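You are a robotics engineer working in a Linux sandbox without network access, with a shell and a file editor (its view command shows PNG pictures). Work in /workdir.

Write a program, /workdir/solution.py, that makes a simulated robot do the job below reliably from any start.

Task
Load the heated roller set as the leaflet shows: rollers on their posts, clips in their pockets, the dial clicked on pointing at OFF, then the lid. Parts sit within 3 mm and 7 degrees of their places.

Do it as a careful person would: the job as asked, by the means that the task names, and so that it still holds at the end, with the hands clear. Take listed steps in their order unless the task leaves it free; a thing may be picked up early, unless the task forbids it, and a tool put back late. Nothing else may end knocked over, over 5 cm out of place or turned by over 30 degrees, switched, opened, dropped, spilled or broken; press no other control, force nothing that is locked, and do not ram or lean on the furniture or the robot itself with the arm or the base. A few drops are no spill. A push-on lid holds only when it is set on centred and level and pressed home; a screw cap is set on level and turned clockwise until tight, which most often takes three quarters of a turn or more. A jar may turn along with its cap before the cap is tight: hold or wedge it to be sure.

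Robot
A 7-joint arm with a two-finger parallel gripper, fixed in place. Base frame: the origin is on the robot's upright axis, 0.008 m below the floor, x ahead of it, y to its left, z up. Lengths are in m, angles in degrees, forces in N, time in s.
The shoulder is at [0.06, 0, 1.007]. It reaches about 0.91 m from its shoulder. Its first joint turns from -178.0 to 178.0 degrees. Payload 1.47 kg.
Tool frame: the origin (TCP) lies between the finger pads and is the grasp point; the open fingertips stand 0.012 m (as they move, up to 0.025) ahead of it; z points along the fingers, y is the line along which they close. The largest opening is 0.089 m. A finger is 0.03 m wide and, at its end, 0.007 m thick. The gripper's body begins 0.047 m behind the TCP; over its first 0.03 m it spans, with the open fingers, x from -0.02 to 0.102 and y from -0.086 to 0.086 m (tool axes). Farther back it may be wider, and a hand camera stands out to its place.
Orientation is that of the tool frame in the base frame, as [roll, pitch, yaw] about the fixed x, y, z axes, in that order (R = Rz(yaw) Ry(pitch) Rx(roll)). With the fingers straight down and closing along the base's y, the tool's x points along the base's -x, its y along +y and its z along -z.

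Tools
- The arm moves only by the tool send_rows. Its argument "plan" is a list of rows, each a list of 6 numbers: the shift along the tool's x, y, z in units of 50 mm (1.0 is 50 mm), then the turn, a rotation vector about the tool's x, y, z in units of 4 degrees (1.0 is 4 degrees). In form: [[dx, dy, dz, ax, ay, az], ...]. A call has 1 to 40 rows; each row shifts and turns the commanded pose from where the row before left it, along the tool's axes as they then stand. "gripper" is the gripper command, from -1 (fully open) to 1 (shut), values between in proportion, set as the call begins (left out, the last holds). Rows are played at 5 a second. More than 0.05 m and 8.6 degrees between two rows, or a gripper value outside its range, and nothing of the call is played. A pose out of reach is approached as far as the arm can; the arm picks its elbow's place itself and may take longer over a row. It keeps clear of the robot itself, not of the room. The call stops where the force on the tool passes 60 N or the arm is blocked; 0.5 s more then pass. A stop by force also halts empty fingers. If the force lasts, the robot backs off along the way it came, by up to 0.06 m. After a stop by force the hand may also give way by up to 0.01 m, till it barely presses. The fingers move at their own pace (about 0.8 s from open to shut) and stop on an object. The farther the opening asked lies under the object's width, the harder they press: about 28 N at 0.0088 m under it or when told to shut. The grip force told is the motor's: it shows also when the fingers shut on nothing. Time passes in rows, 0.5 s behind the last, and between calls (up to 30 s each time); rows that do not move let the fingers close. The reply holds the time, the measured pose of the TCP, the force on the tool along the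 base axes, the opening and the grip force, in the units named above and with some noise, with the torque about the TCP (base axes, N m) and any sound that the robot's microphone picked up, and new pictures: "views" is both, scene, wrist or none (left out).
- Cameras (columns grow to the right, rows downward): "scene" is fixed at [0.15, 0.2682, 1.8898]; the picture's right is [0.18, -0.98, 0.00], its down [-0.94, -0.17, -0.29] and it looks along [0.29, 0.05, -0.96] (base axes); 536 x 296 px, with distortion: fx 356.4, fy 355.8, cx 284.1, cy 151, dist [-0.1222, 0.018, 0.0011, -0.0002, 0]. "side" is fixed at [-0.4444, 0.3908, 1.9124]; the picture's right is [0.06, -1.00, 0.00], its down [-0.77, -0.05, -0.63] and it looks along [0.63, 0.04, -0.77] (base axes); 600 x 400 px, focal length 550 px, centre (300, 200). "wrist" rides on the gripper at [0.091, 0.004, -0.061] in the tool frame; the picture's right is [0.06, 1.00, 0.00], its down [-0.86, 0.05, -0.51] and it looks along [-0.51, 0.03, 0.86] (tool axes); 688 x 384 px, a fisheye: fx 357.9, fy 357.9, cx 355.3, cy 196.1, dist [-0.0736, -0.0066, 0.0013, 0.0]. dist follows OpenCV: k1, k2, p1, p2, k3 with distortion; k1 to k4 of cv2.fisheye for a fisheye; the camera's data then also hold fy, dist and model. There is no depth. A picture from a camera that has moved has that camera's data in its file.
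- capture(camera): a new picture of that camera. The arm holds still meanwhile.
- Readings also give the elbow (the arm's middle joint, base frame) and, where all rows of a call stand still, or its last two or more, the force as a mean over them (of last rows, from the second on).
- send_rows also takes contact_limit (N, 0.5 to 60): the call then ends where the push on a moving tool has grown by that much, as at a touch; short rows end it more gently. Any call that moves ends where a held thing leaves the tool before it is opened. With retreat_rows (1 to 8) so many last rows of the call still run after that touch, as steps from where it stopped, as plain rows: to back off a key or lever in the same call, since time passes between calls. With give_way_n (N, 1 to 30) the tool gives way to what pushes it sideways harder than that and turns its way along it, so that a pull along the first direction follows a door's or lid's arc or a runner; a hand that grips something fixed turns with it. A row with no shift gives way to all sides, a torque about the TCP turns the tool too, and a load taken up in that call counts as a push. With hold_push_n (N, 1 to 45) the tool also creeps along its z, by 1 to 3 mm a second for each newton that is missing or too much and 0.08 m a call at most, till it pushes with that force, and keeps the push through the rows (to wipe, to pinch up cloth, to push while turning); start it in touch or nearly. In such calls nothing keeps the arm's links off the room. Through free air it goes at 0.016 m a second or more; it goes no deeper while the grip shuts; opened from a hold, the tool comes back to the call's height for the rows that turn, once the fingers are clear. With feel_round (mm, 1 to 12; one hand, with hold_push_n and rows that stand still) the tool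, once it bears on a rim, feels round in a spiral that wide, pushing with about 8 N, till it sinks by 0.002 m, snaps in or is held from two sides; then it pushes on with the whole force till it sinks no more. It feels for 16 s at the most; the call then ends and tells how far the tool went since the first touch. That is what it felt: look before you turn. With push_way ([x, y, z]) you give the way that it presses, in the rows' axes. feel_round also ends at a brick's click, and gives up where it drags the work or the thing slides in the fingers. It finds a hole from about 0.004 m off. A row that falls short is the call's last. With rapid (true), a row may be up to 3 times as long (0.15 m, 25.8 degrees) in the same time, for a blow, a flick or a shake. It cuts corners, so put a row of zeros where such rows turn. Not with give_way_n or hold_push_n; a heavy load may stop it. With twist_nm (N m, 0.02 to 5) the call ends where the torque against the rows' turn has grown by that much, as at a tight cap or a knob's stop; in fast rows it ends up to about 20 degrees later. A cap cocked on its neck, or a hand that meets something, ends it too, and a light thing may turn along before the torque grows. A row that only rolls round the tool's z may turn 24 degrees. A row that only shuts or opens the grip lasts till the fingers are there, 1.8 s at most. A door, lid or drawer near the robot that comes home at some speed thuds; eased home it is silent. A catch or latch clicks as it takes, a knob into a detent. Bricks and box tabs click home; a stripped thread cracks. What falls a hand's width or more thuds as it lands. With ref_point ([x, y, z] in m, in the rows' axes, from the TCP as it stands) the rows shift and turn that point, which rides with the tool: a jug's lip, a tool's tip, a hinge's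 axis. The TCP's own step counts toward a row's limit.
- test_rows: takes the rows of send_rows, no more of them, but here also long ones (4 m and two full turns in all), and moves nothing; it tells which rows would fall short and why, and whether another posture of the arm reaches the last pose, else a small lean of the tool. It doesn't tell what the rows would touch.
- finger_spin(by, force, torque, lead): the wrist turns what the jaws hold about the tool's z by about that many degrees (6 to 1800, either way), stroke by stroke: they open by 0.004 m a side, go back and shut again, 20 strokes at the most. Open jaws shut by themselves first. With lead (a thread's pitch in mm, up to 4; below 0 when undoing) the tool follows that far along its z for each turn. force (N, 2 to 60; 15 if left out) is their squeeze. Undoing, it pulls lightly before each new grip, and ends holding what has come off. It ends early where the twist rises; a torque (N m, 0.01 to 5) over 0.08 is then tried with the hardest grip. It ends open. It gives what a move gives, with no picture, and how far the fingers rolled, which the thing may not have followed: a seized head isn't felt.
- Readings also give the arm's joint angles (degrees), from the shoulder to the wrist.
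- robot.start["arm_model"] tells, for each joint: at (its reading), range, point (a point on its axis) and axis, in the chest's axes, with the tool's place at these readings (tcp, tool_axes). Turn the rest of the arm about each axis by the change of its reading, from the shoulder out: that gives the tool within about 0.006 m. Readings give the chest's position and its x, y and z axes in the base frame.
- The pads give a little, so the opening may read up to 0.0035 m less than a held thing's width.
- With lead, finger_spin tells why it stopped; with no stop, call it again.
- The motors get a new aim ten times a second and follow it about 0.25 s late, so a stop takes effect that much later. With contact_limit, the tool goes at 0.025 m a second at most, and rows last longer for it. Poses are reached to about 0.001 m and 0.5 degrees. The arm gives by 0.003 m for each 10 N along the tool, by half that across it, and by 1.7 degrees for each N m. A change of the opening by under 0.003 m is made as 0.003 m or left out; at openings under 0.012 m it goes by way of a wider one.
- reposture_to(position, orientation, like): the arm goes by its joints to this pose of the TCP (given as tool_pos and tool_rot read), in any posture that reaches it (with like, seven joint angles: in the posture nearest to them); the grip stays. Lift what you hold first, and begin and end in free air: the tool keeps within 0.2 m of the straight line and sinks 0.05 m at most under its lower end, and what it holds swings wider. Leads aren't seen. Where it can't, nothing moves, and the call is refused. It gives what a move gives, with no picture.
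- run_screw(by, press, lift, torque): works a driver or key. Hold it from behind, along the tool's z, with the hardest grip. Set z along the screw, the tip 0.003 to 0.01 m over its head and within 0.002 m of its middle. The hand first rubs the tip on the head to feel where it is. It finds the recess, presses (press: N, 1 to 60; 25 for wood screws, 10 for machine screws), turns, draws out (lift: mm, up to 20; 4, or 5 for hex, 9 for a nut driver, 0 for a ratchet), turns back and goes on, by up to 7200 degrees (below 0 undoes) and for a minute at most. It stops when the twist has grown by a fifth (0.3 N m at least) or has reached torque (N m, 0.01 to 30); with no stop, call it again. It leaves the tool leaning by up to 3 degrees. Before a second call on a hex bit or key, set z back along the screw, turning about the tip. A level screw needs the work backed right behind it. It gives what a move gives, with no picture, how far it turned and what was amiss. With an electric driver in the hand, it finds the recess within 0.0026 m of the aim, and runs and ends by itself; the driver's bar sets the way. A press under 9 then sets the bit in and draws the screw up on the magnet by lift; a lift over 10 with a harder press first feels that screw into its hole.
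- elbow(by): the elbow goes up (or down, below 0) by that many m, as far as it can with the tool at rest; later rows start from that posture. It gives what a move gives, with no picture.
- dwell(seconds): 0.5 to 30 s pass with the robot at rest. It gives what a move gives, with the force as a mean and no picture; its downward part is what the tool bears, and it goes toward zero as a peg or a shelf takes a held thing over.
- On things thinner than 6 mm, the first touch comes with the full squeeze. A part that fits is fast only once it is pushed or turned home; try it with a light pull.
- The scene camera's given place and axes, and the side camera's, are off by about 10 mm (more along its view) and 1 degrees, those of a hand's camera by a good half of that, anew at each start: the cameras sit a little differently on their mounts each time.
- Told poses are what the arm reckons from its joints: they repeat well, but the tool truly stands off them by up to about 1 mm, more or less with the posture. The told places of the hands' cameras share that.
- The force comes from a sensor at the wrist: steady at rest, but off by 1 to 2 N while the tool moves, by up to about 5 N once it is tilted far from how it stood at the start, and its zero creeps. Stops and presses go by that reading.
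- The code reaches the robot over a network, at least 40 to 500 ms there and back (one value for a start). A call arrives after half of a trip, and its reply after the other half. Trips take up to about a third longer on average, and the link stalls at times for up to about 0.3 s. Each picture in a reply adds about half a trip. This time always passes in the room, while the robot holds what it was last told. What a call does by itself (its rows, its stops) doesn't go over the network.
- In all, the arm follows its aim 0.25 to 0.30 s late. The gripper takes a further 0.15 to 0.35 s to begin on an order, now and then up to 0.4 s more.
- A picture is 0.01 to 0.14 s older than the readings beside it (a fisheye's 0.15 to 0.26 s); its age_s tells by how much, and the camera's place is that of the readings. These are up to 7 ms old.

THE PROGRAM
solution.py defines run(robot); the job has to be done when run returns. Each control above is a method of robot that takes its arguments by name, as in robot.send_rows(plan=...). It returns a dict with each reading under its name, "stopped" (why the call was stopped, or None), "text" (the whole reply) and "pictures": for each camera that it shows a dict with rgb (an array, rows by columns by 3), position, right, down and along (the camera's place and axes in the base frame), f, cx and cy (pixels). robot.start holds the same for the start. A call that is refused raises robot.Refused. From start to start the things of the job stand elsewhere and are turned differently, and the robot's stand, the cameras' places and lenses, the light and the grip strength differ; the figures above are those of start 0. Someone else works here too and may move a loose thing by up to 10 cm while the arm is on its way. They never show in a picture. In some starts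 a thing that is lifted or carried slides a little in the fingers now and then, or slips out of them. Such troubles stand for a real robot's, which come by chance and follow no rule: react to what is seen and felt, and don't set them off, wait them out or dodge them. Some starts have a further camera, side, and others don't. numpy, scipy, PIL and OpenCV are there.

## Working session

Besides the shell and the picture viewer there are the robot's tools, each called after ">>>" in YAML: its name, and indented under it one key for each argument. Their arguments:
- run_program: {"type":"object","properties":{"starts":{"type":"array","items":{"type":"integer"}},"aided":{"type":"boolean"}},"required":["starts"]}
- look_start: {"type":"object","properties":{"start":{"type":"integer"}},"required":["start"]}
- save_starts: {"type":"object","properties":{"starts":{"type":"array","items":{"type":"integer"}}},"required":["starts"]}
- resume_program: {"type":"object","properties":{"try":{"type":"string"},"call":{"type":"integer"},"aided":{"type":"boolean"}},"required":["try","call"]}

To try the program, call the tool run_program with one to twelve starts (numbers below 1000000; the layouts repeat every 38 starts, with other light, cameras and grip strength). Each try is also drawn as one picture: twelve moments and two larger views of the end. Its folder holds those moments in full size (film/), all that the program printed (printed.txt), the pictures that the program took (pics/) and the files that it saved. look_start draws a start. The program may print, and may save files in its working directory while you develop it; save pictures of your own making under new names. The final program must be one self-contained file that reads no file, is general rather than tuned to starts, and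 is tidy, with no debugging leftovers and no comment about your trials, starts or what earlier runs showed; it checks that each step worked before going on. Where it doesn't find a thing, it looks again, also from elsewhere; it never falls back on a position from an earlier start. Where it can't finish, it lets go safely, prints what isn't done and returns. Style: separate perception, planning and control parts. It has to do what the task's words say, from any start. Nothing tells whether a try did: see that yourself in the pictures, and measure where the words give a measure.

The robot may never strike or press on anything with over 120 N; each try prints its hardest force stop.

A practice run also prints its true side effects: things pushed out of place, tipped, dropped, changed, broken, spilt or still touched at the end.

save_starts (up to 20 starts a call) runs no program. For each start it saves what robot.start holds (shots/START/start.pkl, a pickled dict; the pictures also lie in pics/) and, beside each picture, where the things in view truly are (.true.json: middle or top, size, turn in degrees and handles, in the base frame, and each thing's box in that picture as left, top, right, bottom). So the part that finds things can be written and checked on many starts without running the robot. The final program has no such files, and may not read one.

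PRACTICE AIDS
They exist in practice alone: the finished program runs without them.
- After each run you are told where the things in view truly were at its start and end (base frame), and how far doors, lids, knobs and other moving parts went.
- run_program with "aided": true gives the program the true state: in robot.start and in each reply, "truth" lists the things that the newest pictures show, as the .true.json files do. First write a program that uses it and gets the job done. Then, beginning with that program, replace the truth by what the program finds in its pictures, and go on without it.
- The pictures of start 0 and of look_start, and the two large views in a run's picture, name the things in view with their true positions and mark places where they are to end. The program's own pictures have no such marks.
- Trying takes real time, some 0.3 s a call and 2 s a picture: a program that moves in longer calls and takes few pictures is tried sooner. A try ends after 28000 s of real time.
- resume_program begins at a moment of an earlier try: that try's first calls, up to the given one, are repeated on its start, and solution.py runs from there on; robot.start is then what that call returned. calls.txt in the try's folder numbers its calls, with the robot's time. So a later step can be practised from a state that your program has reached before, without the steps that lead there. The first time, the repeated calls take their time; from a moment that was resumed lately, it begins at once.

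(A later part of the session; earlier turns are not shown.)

```bash
cd /workdir && cat src/00_head.py src/10_model.py src/20_perception.py
```

```text
"""Loads a heated roller set: rollers, clips, dial and lid, in the leaflet's order.

Parts of this file: geometry, the model of the set, perception, planning, control, the job.
Lengths are in metres, angles in degrees, and poses are 4 x 4 matrices in the base frame.
"""
import contextlib
import functools
import heapq
import itertools
from dataclasses import dataclass

import cv2
import numpy as np
from scipy.ndimage import (binary_dilation, gaussian_filter, gaussian_filter1d, map_coordinates,
                           maximum_filter1d)
from scipy.optimize import least_squares
from scipy.spatial import ConvexHull
from scipy.spatial.transform import Rotation


class Setback(Exception):
    """A step did not work out; the job looks again, first at `place`, and retries."""

    def __init__(self, reason, place=None):
        super().__init__(reason)
        self.place = place


# ======================================================================================
# Geometry
# ======================================================================================

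MM = 0.001
X, Y, Z = np.eye(3)


def unit(v):
    v = np.asarray(v, float)
    return v / (np.linalg.norm(v, axis=-1, keepdims=True) + 1e-12)


def length(v):
    return np.linalg.norm(v, axis=-1)


def wrap(angle, period=360.0):
    return (angle + period / 2) % period - period / 2


def heading(v):
    return float(np.degrees(np.arctan2(v[1], v[0])))


def toward(angle):
    return np.array([np.cos(np.radians(angle)), np.sin(np.radians(angle)), 0.0])


def turn(axis, angle):
    """Rotation matrix about an axis."""
    return cv2.Rodrigues(np.asarray(axis, float) * np.radians(angle))[0]


def swing(a, b):
    """The shortest rotation that takes direction a to direction b."""
    axis = np.cross(a, b)
    if length(axis) < 1e-9:
        axis = np.cross(a, X if abs(a[0]) < 0.9 else Y)
    return turn(unit(axis), angle_between(a, b))


def angle_between(a, b):
    return float(np.degrees(np.arccos(np.clip(unit(a) @ unit(b), -1, 1))))


def rotation_vector(rotation):
    return Rotation.from_matrix(rotation).as_rotvec(degrees=True)


def pose(rotation=np.eye(3), position=(0, 0, 0)):
    result = np.eye(4)
    result[:3, :3], result[:3, 3] = rotation, position
    return result


def inverse(p):
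    return pose(p[:3, :3].T, -p[:3, :3].T @ p[:3, 3])


def apply(p, points):
    return np.asarray(points) @ p[:3, :3].T + p[:3, 3]


def shifted(p, offset):
    return pose(p[:3, :3], p[:3, 3] + offset)


def turned_about(point, rotation):
    """The motion that rotates about a point."""
    return pose(rotation, point - rotation @ point)


def small_motion(step):
    """The pose for three shifts in millimetres and a rotation vector in degrees."""
    return pose(turn(step[3:6], 1.0), np.asarray(step[:3]) * MM)


def ramp(value, low, high):
    return np.clip((value - low) / (high - low), 0, 1)


# ======================================================================================
# The model of the set (millimetres at nominal size; the true size is measured at each start)
# ======================================================================================

ROLLER_RADII = {"large": 18.0, "medium": 14.0, "small": 11.0}
ROLLER_PAINTS = {"large": "yellow", "medium": "blue", "small": "pink"}
ROLLER_HEIGHT = 63.0
POST_RADII = {"large": 10.0, "medium": 7.0, "small": 4.7}
POST_ROWS = {"large": 66.0, "medium": 16.0, "small": -28.0}
POST_COLUMNS = (-110.0, -57.0, -4.0, 49.0)
POST_HEIGHT = 45.0
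DECK = 46.0
POCKET_COLUMN, POCKET_ROWS = 106.0, (72.0, 38.0, 4.0, -30.0)
SHAFT, LID_MIDDLE = (90.2, -81.0), (0.0, 21.0)
LAMP, LETTER_O, OFF_TICK = (16.5, -81.0), (48.0, -81.0), (73.6, -81.0)
LID_TOP, HANDLE_TOP = 76.9, 97.7
# In widths of the leaflet: the section of its leaning board, then the back edge of its foot.
LEAFLET_SECTION = np.array([(0, 0), (0, 0.007), (0.348, 0.636), (0.353, 0.634), (0.45, 0)])
ORDER = ("large", "medium", "small", "clip", "dial", "lid")


def box(xs, ys, zs):
    return np.array(list(itertools.product(xs, ys, zs)), float)


def disc(size, height, middle=(0, 0), sides=32):
    return np.array([toward(a) * size + (*middle, height) for a in np.arange(sides) * 360 / sides])


def oblong(half_x, half_y, height, middle):
    return np.array([(1, -1, 0), (1, 1, 0), (-1, 1, 0), (-1, -1, 0)]) * (half_x, half_y, 0) + (
        *middle, height)


def drum(size, low, high, middle=(0, 0), sides=32):
    return np.vstack([disc(size, z, middle, sides) for z in (low, high)])


def prism(xs, section):
    return np.array([(x, y, z) for x in xs for y, z in section], float)


def bevelled(half_x, half_y, low, high, bevel):
    x, y = half_x - bevel, half_y - bevel
    return np.vstack([box((-half_x, half_x), (-y, y), (low + bevel, high - bevel)),
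                      box((-x, x), (-half_y, half_y), (low + bevel, high - bevel)),
                      box((-x, x), (-y, y), (low, high))])


def skin(corner_sets, spacing):
    """Points all over the faces of convex bodies, but for their undersides."""
    points = []
    for corners in corner_sets:
        hull = ConvexHull(corners)
        for triangle in corners[hull.simplices[hull.equations[:, 2] > -0.99]]:
            count = int(length(triangle - np.roll(triangle, 1, axis=0)).max() / spacing) + 1
            i, j = np.triu_indices(count + 1)
            points.append(np.stack([i, j - i, count - j], axis=1) @ triangle / count)
    points = np.vstack(points)
    points = points[np.argsort(-points[:, 2])]
    return points[np.unique((points / spacing).round(), axis=0, return_index=True)[1]]


class Solids:
    """Convex bodies, each given by the planes of its faces."""

    def __init__(self, planes):
        self.planes = list(planes)
        self.stack = np.vstack(self.planes)
        self.firsts = np.cumsum([0] + [len(p) for p in self.planes[:-1]])

    @classmethod
    def around(cls, corner_sets):
        return cls(np.unique(ConvexHull(c).equations.round(7), axis=0) for c in corner_sets)

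    @classmethod
    def joined(cls, groups):
        return cls(p for group in groups for p in group.planes)

    def at(self, place):
        back = inverse(place)
        return Solids(p @ back for p in self.planes)

    def grown(self, margin):
        return Solids(p - (0, 0, 0, margin) for p in self.planes)

    def distance(self, points):
        """For each point, at most its distance from the nearest body (below 0 inside)."""
        heights = points @ self.stack[:, :3].T + self.stack[:, 3]
        return np.maximum.reduceat(heights, self.firsts, axis=1).min(axis=1)

    def entries(self, eye, points):
        """Where each ray enters each body, as a share of the way to its point (inf: never)."""
        rates = (points - eye) @ self.stack[:, :3].T + 1e-12
        shares = -(self.stack[:, :3] @ eye + self.stack[:, 3]) / rates
        enter = np.maximum.reduceat(np.where(rates < 0, shares, 0), self.firsts, axis=1)
        leave = np.minimum.reduceat(np.where(rates > 0, shares, np.inf), self.firsts, axis=1)
        return np.where(enter < leave, enter, np.inf)


class Shape:
    """How a thing looks: points on the edges of its convex pieces and of its printed marks."""

    def __init__(self, pieces, marks, scale, spacing=2.0, above=-1.0, lines=()):
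        """`lines`: edges (start, end, normal) of tinted faces that show from one side only."""
        rows = []

        def add(a, b, faces, outward, paint, is_mark, step):
            count = np.clip(round(length(b - a) / step), 1, 36)
            for share in (np.arange(count) + 0.5) / count:
                rows.append((a + (b - a) * share, unit(b - a), faces, unit(outward), paint, is_mark))

        for corners, paint in pieces:
            hull = ConvexHull(corners)
            for i, j in itertools.product(range(len(hull.simplices) * bool(paint)), range(3)):
                faces = hull.equations[[i, hull.neighbors[i, j]], :3]
                if i < hull.neighbors[i, j] and faces[0] @ faces[1] < 0.9999:
                    a, b = corners[np.delete(hull.simplices[i], j)]
                    if max(a[2], b[2]) > above:
                        add(a, b, faces, faces.sum(axis=0), paint, False, spacing)
        for border, paint in marks:
            for a, b in zip(border, np.roll(border, -1, axis=0)):
                add(a, b, np.array([Z, -Z]), np.cross(b - a, Z), paint, True, min(spacing, 2.0))
        for a, b, normal in lines:
            add(a, b, np.array([normal, -Z]), np.cross(b - a, normal), "tinted", True, spacing)
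        self.points, self.tangents, self.faces, self.outward, self.paints, self.is_mark = (
            np.array(column) for column in zip(*rows))
        self.points *= scale * MM
        self.corners = [corners * scale * MM for corners, _ in pieces]
        self.solids = Solids.around(self.corners)
        self.piece_paints = np.array([paint or "" for _, paint in pieces])

    def outline(self, eye):
        """Indices of the edge points that show from `eye` (given in the thing's own frame)."""
        sight = self.points - eye
        index = np.flatnonzero(np.einsum("nfk,nk->nf", self.faces, sight).prod(axis=1) < 0)
        points, sight = self.points[index], sight[index]
        aside = unit(np.cross(self.tangents[index], sight))
        aside *= np.sign((aside * self.outward[index]).sum(axis=1))[:, None]
        entries = self.solids.entries(eye, points + aside * 0.004 * length(sight)[:, None])
        entries[:, self.piece_paints == "tinted"] = np.inf
        hidden = (entries < 1 - (2 * MM / length(sight))[:, None]).any(axis=1)
        alike = self.paints[index, None] == self.piece_paints
        merged = (np.isfinite(entries) & alike).any(axis=1) & ~self.is_mark[index]
        return index[~hidden & ~merged]


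@dataclass
class Grip:
    """A way to pinch a part: along `axis` (None: any diameter) at a height on the part, with
    the fingertips `depth` beyond that, and no lower than `floor` on the upright part. The
    fingers may close by `give` under its width, where the part turns between them."""
    axis: object
    height: float
    width: float
    depth: float
    floor: float = 0.0
    give: float = 0.0


@dataclass
class Kind:
    """A sort of part. Its frame has the origin under its middle and z up as it is fitted.

    Only the first of the `grips` serves for fitting it. It may sit in a seat at any of the
    `spins`, and meets the seat's rim at the height `mouth`. `rests` are the directions in its
    frame that can point up while it lies on the table.
    """
    name: str
    paint: str
    shape: Shape
    hull: list
    grips: list
    seats: list
    spins: tuple
    mouth: float
    rests: list

    def __post_init__(self):
        self.bulk = Solids.around(self.hull)
        self.corners = np.vstack(self.hull)
        self.skin = skin(self.hull, np.clip(np.ptp(self.corners) / 20, 0.004, 0.01))
        self.height = self.corners[:, 2].max()
        self.middle = Z * self.height / 2
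        self.girth = length(self.corners[:, :2]).max()
        self.is_round = self.grips[0].axis is None
        solid = self.hull[-1]
        self.core = 0.8 * skin([solid], np.ptp(solid, axis=0).max() / 5) + 0.2 * solid.mean(axis=0)

    def resting(self, rotation, middle, level):
        """The pose, so turned, with the middle over `middle` and the lowest point at `level`."""
        lowest = (self.corners @ rotation[2]).min()
        return pose(rotation, (*(middle - rotation @ self.middle)[:2], level - lowest))

    def rests_toward(self, side):
        """The rests; those of a round part turned about its axis toward a direction."""
        return [turn(Z, heading(side) * self.is_round) @ up for up in self.rests]

    def flipped(self, place, axis=Y):
        return place @ turned_about(self.middle, turn(axis, 180))


class Kit:
    """All things of the set at one size."""

    def __init__(self, scale):
        self.scale, self.mm = scale, scale * MM
        kinds = [self._roller(name) for name in ROLLER_RADII]
        self.kinds = {k.name: k for k in kinds + [self._clip(), self._dial(), self._lid()]}
        self._heaters = {}
        body, *fixtures = self.heater().corners
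        self.heater_skin = np.vstack([skin([body], 0.008), skin(fixtures, 0.005)])

    def heater(self, loaded=()):
        """The heater's shape with rollers on the given (kind, seat number) places."""
        key = frozenset(place for place in loaded if place[0] in ROLLER_RADII)
        if key not in self._heaters:
            self._heaters[key] = self._heater(key)
        return self._heaters[key]

    def _heater(self, loaded):
        fixtures = [box((79, 134), (-45.5, 87.5), (DECK, DECK + 9.4)),
                    drum(3.2, DECK, DECK + 9, SHAFT, 8)]
        marks = [(disc(5.2, DECK + 0.1, LAMP, 16), "red"), (disc(4.8, DECK, LETTER_O, 24), "white"),
                 (oblong(2.6, 1.5, DECK, OFF_TICK), "white")]
        marks += [(oblong(22.5, 11.3, DECK + 9.5, (POCKET_COLUMN, y)), "black") for y in POCKET_ROWS]
        for (name, y), (number, x) in itertools.product(POST_ROWS.items(), enumerate(POST_COLUMNS)):
            if (name, number) in loaded:
                fixtures.append(drum(ROLLER_RADII[name], DECK, DECK + ROLLER_HEIGHT, (x, y), 12))
                marks.append((disc(4.0, DECK + ROLLER_HEIGHT + 0.7, (x, y), 8), "red"))
            else:
                fixtures.append(drum(POST_RADII[name] + 0.5, DECK, DECK + POST_HEIGHT, (x, y), 10))
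                outer, inner = (disc(ROLLER_RADII[name] + d, DECK, (x, y), 20) for d in (2.6, -1.45))
                marks += [(outer, ROLLER_PAINTS[name]), (inner[::-1], ROLLER_PAINTS[name])]
        body = bevelled(144.4, 102.4, 2.0, DECK, 2.3)
        return Shape([(body, "black")] + [(c, None) for c in fixtures], marks, self.scale, 6.0, 8.0)

    def _seat(self, x, y, lift=0.0, yaw=0.0):
        return pose(turn(Z, yaw), np.array([x, y, DECK + lift]) * self.mm)

    def _roller(self, name):
        size, paint, top, mm = ROLLER_RADII[name], ROLLER_PAINTS[name], ROLLER_HEIGHT, self.mm
        pieces = [drum(size, 0.8, 2.5), drum(size - 0.85, 0, top), drum(size, top - 2.5, top)]
        return Kind(
            name, paint,
            Shape([(c, paint) for c in pieces], [(disc(4.0, top + 0.7, sides=16), "red")],
                  self.scale, 3.0),
            hull=[drum(size, 0, top, sides=16) * mm],
            grips=[Grip(None, height * mm, 2 * size * mm, 11 * mm) for height in (top - 9, 39, 24, 9)]
            + [Grip(Z, top / 2 * mm, top * mm, 8 * mm)],
            seats=[self._seat(x, POST_ROWS[name]) for x in POST_COLUMNS],
            spins=tuple(range(0, 360, 15)), mouth=POST_HEIGHT * mm, rests=[Z, X, -X, -Z])

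    def _clip(self):
        mm, pieces = self.mm, []
        half = [prism((-12.8, 12.8), [(1.9, 21.5), (3.9, 20.9), (8.4, 36.1), (6.4, 36.7)]),
                prism((-21.5, 21.5), [(1.5, 21), (2.6, 23.1), (9.8, 15.3), (8.2, 13.7)])]
        for x in np.linspace(-20.5, 20.5, 7):
            half.append(prism((x - 1, x + 1), [(8.0, 14.2), (9.8, 15.3), (10.5, 7.5), (8.6, 7.5)]))
< truncated lines 370-568 >
...stype(np.float32))[:, 0]
                rim = unit(np.insert(rim, 2, 1, axis=1))
                rim = np.linspace(rim, np.roll(rim, -1, axis=0), 12, axis=1).reshape(-1, 3)
                cv2.fillPoly(mask, [self.project(rim, np.eye(4)).round().astype(np.int32)], 1)
        return (cv2.dilate if grow > 0 else cv2.erode)(mask, round_kernel(2 * abs(grow) + 1)) > 0


class Probes:
    """Short search lines across a shape's expected outline, and the edges found on them."""

    STEP = 0.5

    def __init__(self, views, shape, place, blockers, most=500):
        chosen = []
        for view in views:
            index = shape.outline(apply(inverse(place), view.eye))
            index = index[view.shows(apply(place, shape.points[index]), blockers)]
            chosen.append(index[np.linspace(0, len(index) - 1, min(most, len(index))).astype(int)])
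        index = np.concatenate(chosen)
        self.views, self.owners = views, np.repeat(range(len(views)), list(map(len, chosen)))
        self.paints, self.is_mark = shape.paints[index], shape.is_mark[index]
        self.own_points = shape.points[index]
        self.points = apply(place, self.own_points)
        self.pixels, along, out = (self.by_view(View.project, apply(place, self.own_points + 1e-4 * d))
                                   for d in (0, shape.tangents[index], shape.outward[index]))
        self.normals = unit((along - self.pixels)[:, ::-1] * (1, -1))
        self.normals *= np.sign((self.normals * (out - self.pixels)).sum(axis=1))[:, None]

    def by_view(self, function, values, rows=True):
        """Applies a function of a view to those of the lines' values that belong to that view."""
        return np.concatenate([function(view, values[(self.owners == number) & rows])
                               for number, view in enumerate(self.views)])

    def shifts(self, motion):
        """How many pixels each outline point moves along its line under a motion."""
        moved = self.by_view(View.project, apply(motion, self.points))
        return ((moved - self.pixels) * self.normals).sum(axis=1)

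    def scan(self, reach, lenience=0.0):
        """Rates each place within `reach` pixels for being the edge of the right paint.
        `lenience` is what an edge of the wrong colour still counts."""
        half = int(np.ceil(reach / self.STEP)) + 4
        self.offsets = np.arange(-half, half + 1) * self.STEP
        lines = self.pixels[:, None] + self.normals[:, None] * self.offsets[:, None]
        values = np.moveaxis(self.by_view(View.colours, lines), -1, 0)
        slopes = gaussian_filter1d(values, 1.4, axis=2, order=1) / self.STEP
        self.slope = np.linalg.norm(slopes, axis=0)
        self.rating = ramp(self.slope / (values[0] + 30), 0.008, 0.03)
        self.rating *= (self.slope / (maximum_filter1d(self.slope, 7, axis=1) + 1e-6)) ** 2
        for paint in set(self.paints):
            rows, (name, lighter) = self.paints == paint, PAINTS[paint]
            match = self.by_view(lambda view, pixels: pick(view.maps[name], pixels), lines, rows)
            inside, outside = np.roll(match, 3, axis=1), np.roll(match, -5, axis=1)
            by_light = 0.35 + 0.35 * np.sign(-lighter * slopes[0][rows])
            fitting = ramp(inside, 0, 0.7) * np.maximum(1 - outside, by_light)
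            self.rating[rows] *= lenience + (1 - lenience) * fitting
        self.rating[:, :3] = self.rating[:, -5:] = 0

    def edges(self):
        """Each line's best nearby edge: its offset in pixels and its rating."""
        left, right = np.roll(self.slope, 1, axis=1), np.roll(self.slope, -1, axis=1)
        peaks = self.rating * ((self.slope >= left) & (self.slope > right))
        best = (peaks / (1 + (self.offsets / 2.5) ** 2)).argmax(axis=1)
        at = np.arange(len(best)), best
        curve = np.minimum(left[at] - 2 * self.slope[at] + right[at], -1e-6)
        finer = np.clip((left[at] - right[at]) / (2 * curve), -0.5, 0.5)
        return self.offsets[best] + finer * self.STEP, peaks[at]


@dataclass
class Freedom:
    """The ways a pose may be off: rows of (shift in mm, turn in degrees) in a frame, as ranges."""
    frame: np.ndarray
    ways: np.ndarray

    @classmethod
    def of(cls, frame, **ranges):
        names = ("x", "y", "z", "roll", "pitch", "yaw")
        return cls(frame, np.array([np.eye(6)[names.index(n)] * r for n, r in ranges.items() if r]))

    def motion(self, shares):
        return self.frame @ small_motion(shares @ self.ways) @ inverse(self.frame)


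@dataclass
class Fit:
    """A pose, and the share of the outline that the pictures bear out."""
    pose: np.ndarray
    support: float = 0.0
    probes: Probes = None


def fit_shape(views, shape, guess, freedom, blockers=None, lenience=0.0):
    """Moves a shape within its freedom until its outline lies on the pictures' edges."""
    count = len(freedom.ways)
    shares = np.zeros(count)

    def probe(most):
        motion = freedom.motion(shares)
        probes = Probes(views, shape, motion @ guess, blockers, most)
        rates = [probes.shifts(freedom.motion(shares + 0.01 * e) @ inverse(motion)) / 0.01
                 for e in np.eye(count)]
        return probes, np.array(rates).T

    extent = np.ones(count)
    for _ in range(4):
        probes, rates = probe(130)
        if len(rates) < 12:
            return Fit(guess)
        travel = np.sqrt((rates ** 2).mean(axis=0)) * extent
        stride = 1.0
        while np.prod(2 * np.floor(travel / stride) + 1) > 4000:
            stride *= 1.15
        steps = np.floor(travel / stride).astype(int)
        axes = [np.arange(-n, n + 1) / max(n, 1) * e for n, e in zip(steps, extent)]
        trials = np.stack(np.meshgrid(*axes), axis=-1).reshape(-1, count)
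        moves = trials @ rates.T
        probes.scan(min(np.abs(moves).max(), 70) + 2, lenience)
        width = 2 * int(stride) + 1
        rating = gaussian_filter1d(maximum_filter1d(probes.rating, width, axis=1), stride, axis=1)
        columns = np.rint((moves - probes.offsets[0]) / Probes.STEP).astype(int)
        scores = rating[np.arange(len(rates)), np.clip(columns, 0, rating.shape[1] - 1)].mean(axis=1)
        shares += trials[np.argmax(scores - 0.01 * ((shares + trials) ** 2).sum(axis=1))]
        if stride < 1.4:
            break
        extent = np.minimum(extent, 1.5 * extent / np.maximum(steps, 1))
    for _ in range(3):
        probes, rates = probe(500)
        if len(rates) < 12:
            return Fit(guess)
        probes.scan(3, lenience)
        offsets, ratings = probes.edges()
        change = np.zeros(count)
        for spread in (2.0, 1.0, 0.7, 0.7):
            weights = ratings / (1 + ((offsets - rates @ change) / spread) ** 2)
            change = np.linalg.solve(rates.T @ (rates * weights[:, None]) + 6.0 * np.eye(count),
                                     rates.T @ (weights * offsets) - 6.0 * shares)
        shares += change
    near = 0.7 + 0.25 * MM * probes.by_view(View.pixels_per_metre, probes.points)
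    hits = ramp(ratings, 0.05, 0.3) * (1 - ramp(np.abs(offsets - rates @ change), near, 2 * near))
    return Fit(freedom.motion(shares) @ guess, hits.mean(), probes)


class Grid:
    """A square of level cells around a point."""

    CELL = 0.004

    def __init__(self, middle, half):
        self.corner = middle[:2] - half
        steps = np.arange(0, 2 * half, self.CELL)
        self.places = self.corner + np.stack(np.meshgrid(steps, steps), axis=-1)

    def cells(self, points):
        return (points[..., :2] - self.corner) / self.CELL

    def lay(self, view, image, level):
        """A map over a picture, laid on the grid at a height (0 outside the picture)."""
        pixels = view.project(np.insert(self.places, 2, level, axis=-1))
        return pick(smooth(image.astype(np.float32), 1.2), pixels) * view.frames(pixels)

    def sweep(self, layers, yaws=range(0, 360, 4), allowed=True):
        """The level pose at which patterns of samples, each on its own map, sum highest."""
        margin = int(max(length(samples).max() for _, samples in layers) / self.CELL) + 2
        planes = [np.pad(plane.astype(np.float32), margin) / len(samples) for plane, samples in layers]
        size, best = len(self.places), (-np.inf, None)
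        for yaw in yaws:
            total = np.full((size, size), np.where(allowed, 0, -1000), np.float32)
            for plane, (_, samples) in zip(planes, layers):
                for i, j, _ in np.rint(samples @ turn(Z, yaw).T / self.CELL).astype(int) + margin:
                    total += plane[j:j + size, i:i + size]
            cell = np.unravel_index(total.argmax(), total.shape)
            if total[cell] > best[0]:
                best = total[cell], pose(turn(Z, yaw), (*self.places[cell], 0))
        return best[1]


def round_kernel(size):
    return cv2.getStructuringElement(cv2.MORPH_ELLIPSE, (size, size))


def patches(mask, least):
    """The pixel places of each connected patch of at least that many pixels, largest first."""
    _, labels, stats, _ = cv2.connectedComponentsWithStats(mask.astype(np.uint8))
    numbers = [n for n in np.argsort(-stats[:, 4]) if n and stats[n, 4] >= least]
    return [np.argwhere(labels == n)[:, ::-1] for n in numbers[:30]]


def opened(mask, size):
    return cv2.morphologyEx(mask.astype(np.uint8), cv2.MORPH_OPEN, round_kernel(size)) > 0


def find_heater(view, kit, table, loaded=(), blockers=None, held=(), near=None):
    """Searches a picture for the heater by its rings and by the rollers already on it.
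    `held` are bodies in the fingers; `near` is a pose that it cannot be far from."""
    grid = Grid(view.on_level(view.centre, table) if near is None else near[:3, 3], 0.36)
    open_view = ~view.silhouette([*view.finger_pieces, *held], grow=4)

    @functools.cache
    def plane(name, height, spread):
        votes = (2 * ramp(smooth(view.maps[name], 1.0), 0.05, 0.45) - 1) * open_view
        return smooth(cv2.dilate(grid.lay(view, votes, table + height * kit.mm), round_kernel(spread)), 1)

    layers = [(plane("neutral", DECK, 1), box(range(-120, 121, 30), (-80,), (0,)) * kit.mm)] * 2
    for (name, size), (number, x) in itertools.product(ROLLER_RADII.items(), enumerate(POST_COLUMNS)):
        full = (name, number) in loaded
        layers.append((plane(ROLLER_PAINTS[name], DECK + ROLLER_HEIGHT * full, 5),
                       disc(size * (0.7 if full else 1.0), 0, (x, POST_ROWS[name]), 6) * kit.mm))
    limits = () if near is None else (heading(near[:3, 0]) + np.arange(-32, 33, 4),
                                      length(grid.places - near[:2, 3]) < 0.12)
    place, shape = shifted(grid.sweep(layers, *limits), table * Z), kit.heater(loaded)
    deck = shifted(place, DECK * kit.mm * Z)
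    wide = Freedom.of(deck, x=14, y=14, z=35 * (near is None), yaw=5)
    rough = fit_shape([view], shape, place, wide, blockers)
    if near is not None:
        return rough
    freedom = Freedom.of(deck, x=5, y=5, z=8, roll=2, pitch=2, yaw=2)
    return fit_shape([view], shape, rough.pose, freedom, blockers)


def map_table(views, heater):
    """From the places that any view shows as bare table: the table's outline, and the corners
    of the leaflet on its stand (None where it is not found)."""
    level, wide, near = heater[2, 3], Grid(heater[:3, 3], 1.0), Grid(heater[:3, 3], 0.7)

    def bare(grid):
        seen = np.max([grid.lay(view, view.maps["table"], level + 0.004) for view in views], axis=0)
        under = grid.cells(apply(heater, oblong(0.15, 0.11, 0, (0, 0))))
        return cv2.fillConvexPoly(ramp(seen, 0.5, 0.85), under.round().astype(np.int32), 1.0)

    pieces = [wide.places[p[:, 1], p[:, 0]] for p in patches(opened(bare(wide) > 0.3, 7), 1500)]
    top = np.vstack([p for p in pieces if length(p - heater[:2, 3]).min() < 0.25])
    outline = np.insert(cv2.convexHull(top.astype(np.float32))[:, 0].astype(float), 2, level, axis=1)

    free, across = bare(near), np.linspace(-0.17, 0.17, 12)
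    front = near.sweep([(1 - free, box(across, (0.015, 0.05, 0.13), (0,))),
                        (free, box(across, (-0.012,), (0,))),
                        (free / 2, box((-0.27, -0.25, 0.25, 0.27), (0.02, 0.06, 0.1), (0,)))],
                       bearing(heater[:3, 3]) + np.arange(-160, -19, 4),
                       length(near.places - heater[:2, 3]) < 0.42)

    def profile(xs, ys):
        samples = apply(front, box(xs, ys, (0,))).reshape(len(xs), len(ys), 3)
        return pick(free, near.cells(samples))

    edge = profile(across, np.linspace(-0.03, 0.03, 31)).mean(axis=1) * 0.06 - 0.03
    slope = np.median((edge[6:] - edge[:6]) / (across[6:] - across[:6]))
    front = front @ pose(turn(Z, heading([1, slope])), (0, np.median(edge - slope * across), level))
    steps = np.arange(0.1, 0.34, 0.002)
    left, right = (side * (0.1 + 0.002 * (1 - profile(side * steps, (0.015, 0.03))).min(axis=1).sum())
                   for side in (-1, 1))
    if profile(across, (0.02, 0.06)).mean() > 0.3 or not 0.3 < right - left < 0.6:
        return outline, None
    return outline, fit_leaflet(views, front @ pose(position=X * (left + right) / 2), right - left)


def fit_leaflet(views, guess, rough_width):
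    """The corners of the leaflet on its stand, from the edges of its board."""
    def corners(width, count=None):
        return prism((-width / 2, width / 2), LEAFLET_SECTION[:count] * width)

    widths, freedom = rough_width - np.arange(0, 0.03, 0.002), Freedom.of(guess, x=14, y=6, yaw=1.5)
    fits = [fit_shape(views, Shape([(corners(width / MM, 4), "paper")], [], 1.0, 6.0), guess, freedom)
            for width in widths]
    good = max(fit.support for fit in fits) - 0.05
    return next(apply(fit.pose, corners(width)) for fit, width in zip(fits, widths) if fit.support > good)


def calibrate(fits, heater):
    """From several views of the heater: the camera's error on its mount, the heater's pose
    and its size relative to the model that was fitted."""
    samples = []
    for fit in fits:
        offsets, ratings = fit.probes.edges()
        good = (ratings > 0.3) & (np.abs(offsets) < 1.5) & (fit.probes.paints != "black")
        found = fit.probes.pixels + fit.probes.normals * offsets[:, None]
        samples.append((fit.probes.views[0], fit.probes.own_points[good], found[good],
                        fit.probes.normals[good]))

    def unpack(x):
        return small_motion(x[:6]), heater @ small_motion([*x[6:9], 0, 0, x[9]]), 1 + x[10] / 100

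    def misses(x):
        mount, place, size = unpack(x)
        pixels = [((view.project(apply(place, points * size), view.told @ mount) - found)
                   * normals).sum(axis=1) for view, points, found, normals in samples]
        return np.concatenate(pixels + [x[:3] / 10, x[3:6]])

    solution = least_squares(misses, np.zeros(11), loss="soft_l1", f_scale=0.7)
    return (*unpack(solution.x), float(np.median(np.abs(solution.fun))))
```

```bash
cd /workdir && sed -n 255,325p src/10_model.py; sed -n 1,135p src/20_perception.py
```

```text
        mm, pieces = self.mm, []
        half = [prism((-12.8, 12.8), [(1.9, 21.5), (3.9, 20.9), (8.4, 36.1), (6.4, 36.7)]),
                prism((-21.5, 21.5), [(1.5, 21), (2.6, 23.1), (9.8, 15.3), (8.2, 13.7)])]
        for x in np.linspace(-20.5, 20.5, 7):
            half.append(prism((x - 1, x + 1), [(8.0, 14.2), (9.8, 15.3), (10.5, 7.5), (8.6, 7.5)]))
            half.append(prism((x - 1, x + 1), [(8.6, 7.5), (10.5, 7.5), (8.5, 0.5), (7.0, 0.8)]))
        for side in (1, -1):
            pieces += [(c * (1, side, 1), "white") for c in half]
        pieces.append((box((-12.2, 12.2), (-2.2, 2.2), (21.5, 25)), "white"))
        section = [(side * y, z) for y, z in ((8.5, 0), (10.5, 7), (8.3, 36.5)) for side in (1, -1)]
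        return Kind(
            "clip", "white", Shape(pieces, [], self.scale),
            hull=[prism((-22, 22), section) * mm],
            grips=[Grip(Y, 11 * mm, 21 * mm, 3 * mm, floor=2 * mm)]
            + [Grip(X, height * mm, 44 * mm, 8 * mm) for height in (15, 20)]
            + [Grip(Z, 18.5 * mm, 36 * mm, 8 * mm)]
            + [Grip(unit(Z + side), 14 * mm, 50 * mm, 8 * mm, give=15 * mm) for side in (X, -X)],
            seats=[self._seat(POCKET_COLUMN, y) for y in POCKET_ROWS],
            spins=(0, 180), mouth=10 * mm,
            rests=[Z, turn(X, 94) @ Z, turn(X, -94) @ Z, X, -X, -Z])

    def _dial(self):
        mm = self.mm
        pointer = oblong(5.6, 1.3, 15.7, (6.7, 0))
        return Kind(
            "dial", "grey",
            Shape([(drum(12.5, 0, 15), "grey")], [(pointer, "reddish")], self.scale, 1.0),
            hull=[drum(12.5, 0, 15, sides=16) * mm],
            grips=[Grip(None, height * mm, 25 * mm, 6.5 * mm) for height in (10, 12, 3)]
            + [Grip(Z, 7.5 * mm, 15 * mm, 6 * mm)],
            seats=[self._seat(*SHAFT, lift=2.0, yaw=180.0)],
            spins=(0,), mouth=7 * mm, rests=[Z, X, -X, -Z])

    def _lid(self):
        mm = self.mm
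        cover = np.vstack([bevelled(140.6, 77.9, 0, LID_TOP, 1.5), oblong(140.6, 77.9, 0, (0, 0))])
        handle = bevelled(39.2, 7.6, LID_TOP, HANDLE_TOP, 2.0)
        low, high = (oblong(138.7, 75.5, height, (0, 0)) for height in (2.5, 71.2))
        inner_edges, floor = [], (LID_TOP + 1) * mm
        for i in range(4):
            inward = np.cross(Z, unit(low[i] - low[i - 1]))
            inner_edges += [(low[i], low[i - 1], inward), (high[i - 1], high[i], inward)]
        return Kind(
            "lid", "black",
            Shape([(handle, "black"), (cover, "tinted")], [], self.scale, 1.0, lines=inner_edges),
            hull=[cover * mm, handle * mm],
            grips=[Grip(Y, (HANDLE_TOP - 7) * mm, 16 * mm, 9 * mm, floor),
                   Grip(X, (HANDLE_TOP - 7) * mm, 80 * mm, 9 * mm, floor)],
            seats=[self._seat(*LID_MIDDLE)], spins=(0, 180), mouth=6 * mm, rests=[Z])


def finger_reach(gap):
    """How far the fingertips stand ahead of the TCP at this opening."""
    return 0.0115 + np.sqrt(0.055 ** 2 - (gap / 2 - 0.009) ** 2) - 0.042


def hand_pieces(gap):
    """Corners of the convex pieces of the gripper in the tool frame; the first two are fingers."""
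    tip, pad = finger_reach(gap) / MM, gap / 2 / MM
    finger = np.vstack([box((-15, 15), (pad, pad + 7), (tip, tip - 40)),
                        box((-7, 7), (pad + 12,), (tip - 10, tip - 40))])
    knuckle = prism((-18, 18), [(pad, tip - 36), (pad + 18, tip - 36), (pad + 36, tip - 58),
                                (pad, tip - 58)])
    links = box((-20, 20), (-pad - 42, pad + 42), (tip - 58, -100))
    palm = box((-40, 40), (-60, 60), (-72, -150))
    camera = box((20, 112), (-32, 32), (-42, -110))
    wrist = box((-50, 50), (-50, 50), (-150, -290))
    pairs = [piece * (1, side, 1) for piece in (finger, knuckle) for side in (1, -1)]
    return [piece * MM for piece in pairs + [links, palm, camera, wrist]]


# ======================================================================================
# Perception
# ======================================================================================

# For each paint: the colour map that shows it, and whether it is lighter (1) or darker (-1)
# than other things of the same hue.
PAINTS = {"yellow": ("yellow", 0), "blue": ("blue", 0), "pink": ("pink", 0), "red": ("red", 0),
          "white": ("neutral", 1), "grey": ("neutral", 0), "black": ("neutral", -1),
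          "paper": ("neutral", 0), "tinted": ("any", -1), "reddish": ("reddish", 0)}
GLOW = 12.0


def tones(rgb):
    """Lightness, redness and yellowness as logarithms, so that light and cast only add."""
    r, g, b = np.moveaxis(np.log(rgb + GLOW), -1, 0)
    return (r + g + b) / 3, r - g, (r + g) / 2 - b


def smooth(image, sigma):
    return cv2.GaussianBlur(image, (0, 0), sigma)


def pick(image, pixels):
    """The image's values at pixel places of any array shape."""
    coordinates = [pixels[..., 1], pixels[..., 0]]
    return map_coordinates(image, coordinates, order=1, mode="nearest")


def camera_pose(picture):
    axes = np.array([picture["right"], picture["down"], picture["along"]]).T
    return pose(Rotation.from_matrix(axes).as_matrix(), picture["position"])


class View:
    """One picture of the hand's fisheye camera."""

    def __init__(self, picture, tool, gap, mount_error, table_hue):
        self.rgb = np.asarray(picture["rgb"], np.float32)
        self.size = np.array(self.rgb.shape[1::-1])
        self.focal = np.array([picture["f"], picture.get("fy", picture["f"])])
        self.centre = np.array([picture["cx"], picture["cy"]])
        self.bend = np.append(np.asarray(picture["dist"], float)[3::-1], 1.0)
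        self.told, self.tool = camera_pose(picture), tool
        self.pose = self.told @ mount_error
        self.finger_pieces = [apply(tool, piece) for piece in hand_pieces(gap)[:5]]
        self.fingers = Solids.around(self.finger_pieces).grown(MM)
        r, g, b = np.moveaxis(smooth(self.rgb, 0.6), -1, 0)
        self.channels = [(r + g + b) / 3, 1.6 * (r - g), 0.9 * ((r + g) / 2 - b)]
        self.set_table_hue(table_hue)

    @property
    def eye(self):
        return self.pose[:3, 3]

    def project(self, points, camera=None):
        local = apply(inverse(self.pose if camera is None else camera), points)
        angle = np.minimum(np.arctan2(length(local[..., :2]), local[..., 2]), 1.7)
        bent = angle * np.polyval(self.bend, angle ** 2)
        return unit(local[..., :2]) * bent[..., None] * self.focal + self.centre

    def on_level(self, pixels, level):
        """Where the rays through these pixels meet a level plane."""
        flat = (np.asarray(pixels) - self.centre) / self.focal
        angles = np.linspace(0, 1.5, 300)
        angle = np.interp(length(flat), angles * np.polyval(self.bend, angles ** 2), angles)
        local = np.concatenate([unit(flat) * np.sin(angle)[..., None], np.cos(angle)[..., None]], -1)
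        rays = local @ self.pose[:3, :3].T
        return self.eye + rays * ((level - self.eye[2]) / np.minimum(rays[..., 2:], -0.02))

    def colours(self, pixels):
        return np.stack([pick(channel, pixels) for channel in self.channels], axis=-1)

    def pixels_per_metre(self, points):
        return self.focal[0] / length(points - self.eye)

    def frames(self, pixels, margin=3):
        return (((pixels > margin) & (pixels < self.size - 1 - margin)).all(axis=-1)
                & (length((pixels - self.centre) / self.focal) < 0.93))

    def shows(self, points, blockers=None):
        """Which points are in the picture and not behind the fingers or the given bodies."""
        free = self.frames(self.project(points))
        for solids in (self.fingers, blockers):
            if solids is not None and free.any():
                free[free] = solids.entries(self.eye, points[free]).min(axis=1) > 0.99
        return free

    def set_table_hue(self, hue):
        """Makes the colour maps. Colours count relative to the table, which undoes the cast."""
        soft = smooth(self.rgb, 0.9)
        (light, red, yellow), burnt = tones(soft), ramp(soft[..., 0], 243, 250)
        hues = np.stack([red, yellow], axis=-1)[::4, ::4][((light > 4.4) & (burnt == 0))[::4, ::4]]
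        if hue is None:
            greener = hues[hues[:, 0] <= np.quantile(hues[:, 0], 0.4)] if len(hues) else [(0, 0)]
            hue = np.median(greener, axis=0)
        for _ in range(3):
            alike = hues[length(hues - hue) < 0.035]
            hue = np.median(alike, axis=0) if len(alike) > 1200 else hue
        self.table_hue = hue
        red, yellow = red - hue[0], yellow - hue[1]
        table = (1 - ramp(np.hypot(red, 0.6 * yellow), 0.028, 0.052)) * (1 - burnt)
        weights = cv2.resize(table * (light > 4.2), None, fx=0.25, fy=0.25) + 1e-6
        small = cv2.resize(light, None, fx=0.25, fy=0.25)
        usual = (small * weights).sum() / weights.sum()
        level = (smooth(small * weights, 5) + 0.01 * usual) / (smooth(weights, 5) + 0.01)
        light = light - cv2.resize(level, tuple(self.size))
        table *= 1 - ramp(light, 0.18, 0.3)
        neutral = (1 - table) * (1 - ramp(np.hypot(red - 0.05, 0.7 * yellow), 0.13, 0.19))
        lit = ramp(light, -1.5, -1.1)
        self.redness = red
        self.maps = {
            "table": table * ramp(light, -0.9, -0.6),
            "neutral": neutral,
            "pale": neutral * ramp(light, -0.5, -0.3),
            "dark": neutral * ramp(-light, 0.0, 0.2),
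            "reddish": ramp(red - cv2.blur(red, (15, 15)), 0.02, 0.12),
            "any": np.ones_like(light),
            "yellow": ramp(yellow - 0.8 * np.abs(red - 0.08), 0.12, 0.26) * lit,
            "blue": ramp(-0.6 * red - 0.8 * yellow, 0.11, 0.2) * ramp(-red, 0, 0.05) * lit,
            "pink": ramp(red - 0.6 * np.abs(yellow - 0.03), 0.15, 0.23) * lit,
            "red": ramp(red + 0.7 * yellow, 0.42, 0.85) * ramp(red - 0.5 * yellow, 0.05, 0.25),
        }

    def silhouette(self, corner_sets, place=np.eye(4), grow=0):
        """The pixels that convex pieces cover, widened (or narrowed, below 0) by some pixels."""
        mask = np.zeros(self.size[::-1], np.uint8)
        for corners in corner_sets:
            local = apply(inverse(self.pose) @ place, corners)
            ahead, behind = local[local[:, 2] >= 0.01], local[local[:, 2] < 0.01]
            if len(ahead):
                cuts = [a + (b - a) * (a[2] - 0.01) / (a[2] - b[2]) for a in ahead for b in behind]
                local = np.vstack([ahead, *cuts])
                rim = cv2.convexHull((local[:, :2] / local[:, 2:]).astype(np.float32))[:, 0]
                rim = unit(np.insert(rim, 2, 1, axis=1))
                rim = np.linspace(rim, np.roll(rim, -1, axis=0), 12, axis=1).reshape(-1, 3)
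```

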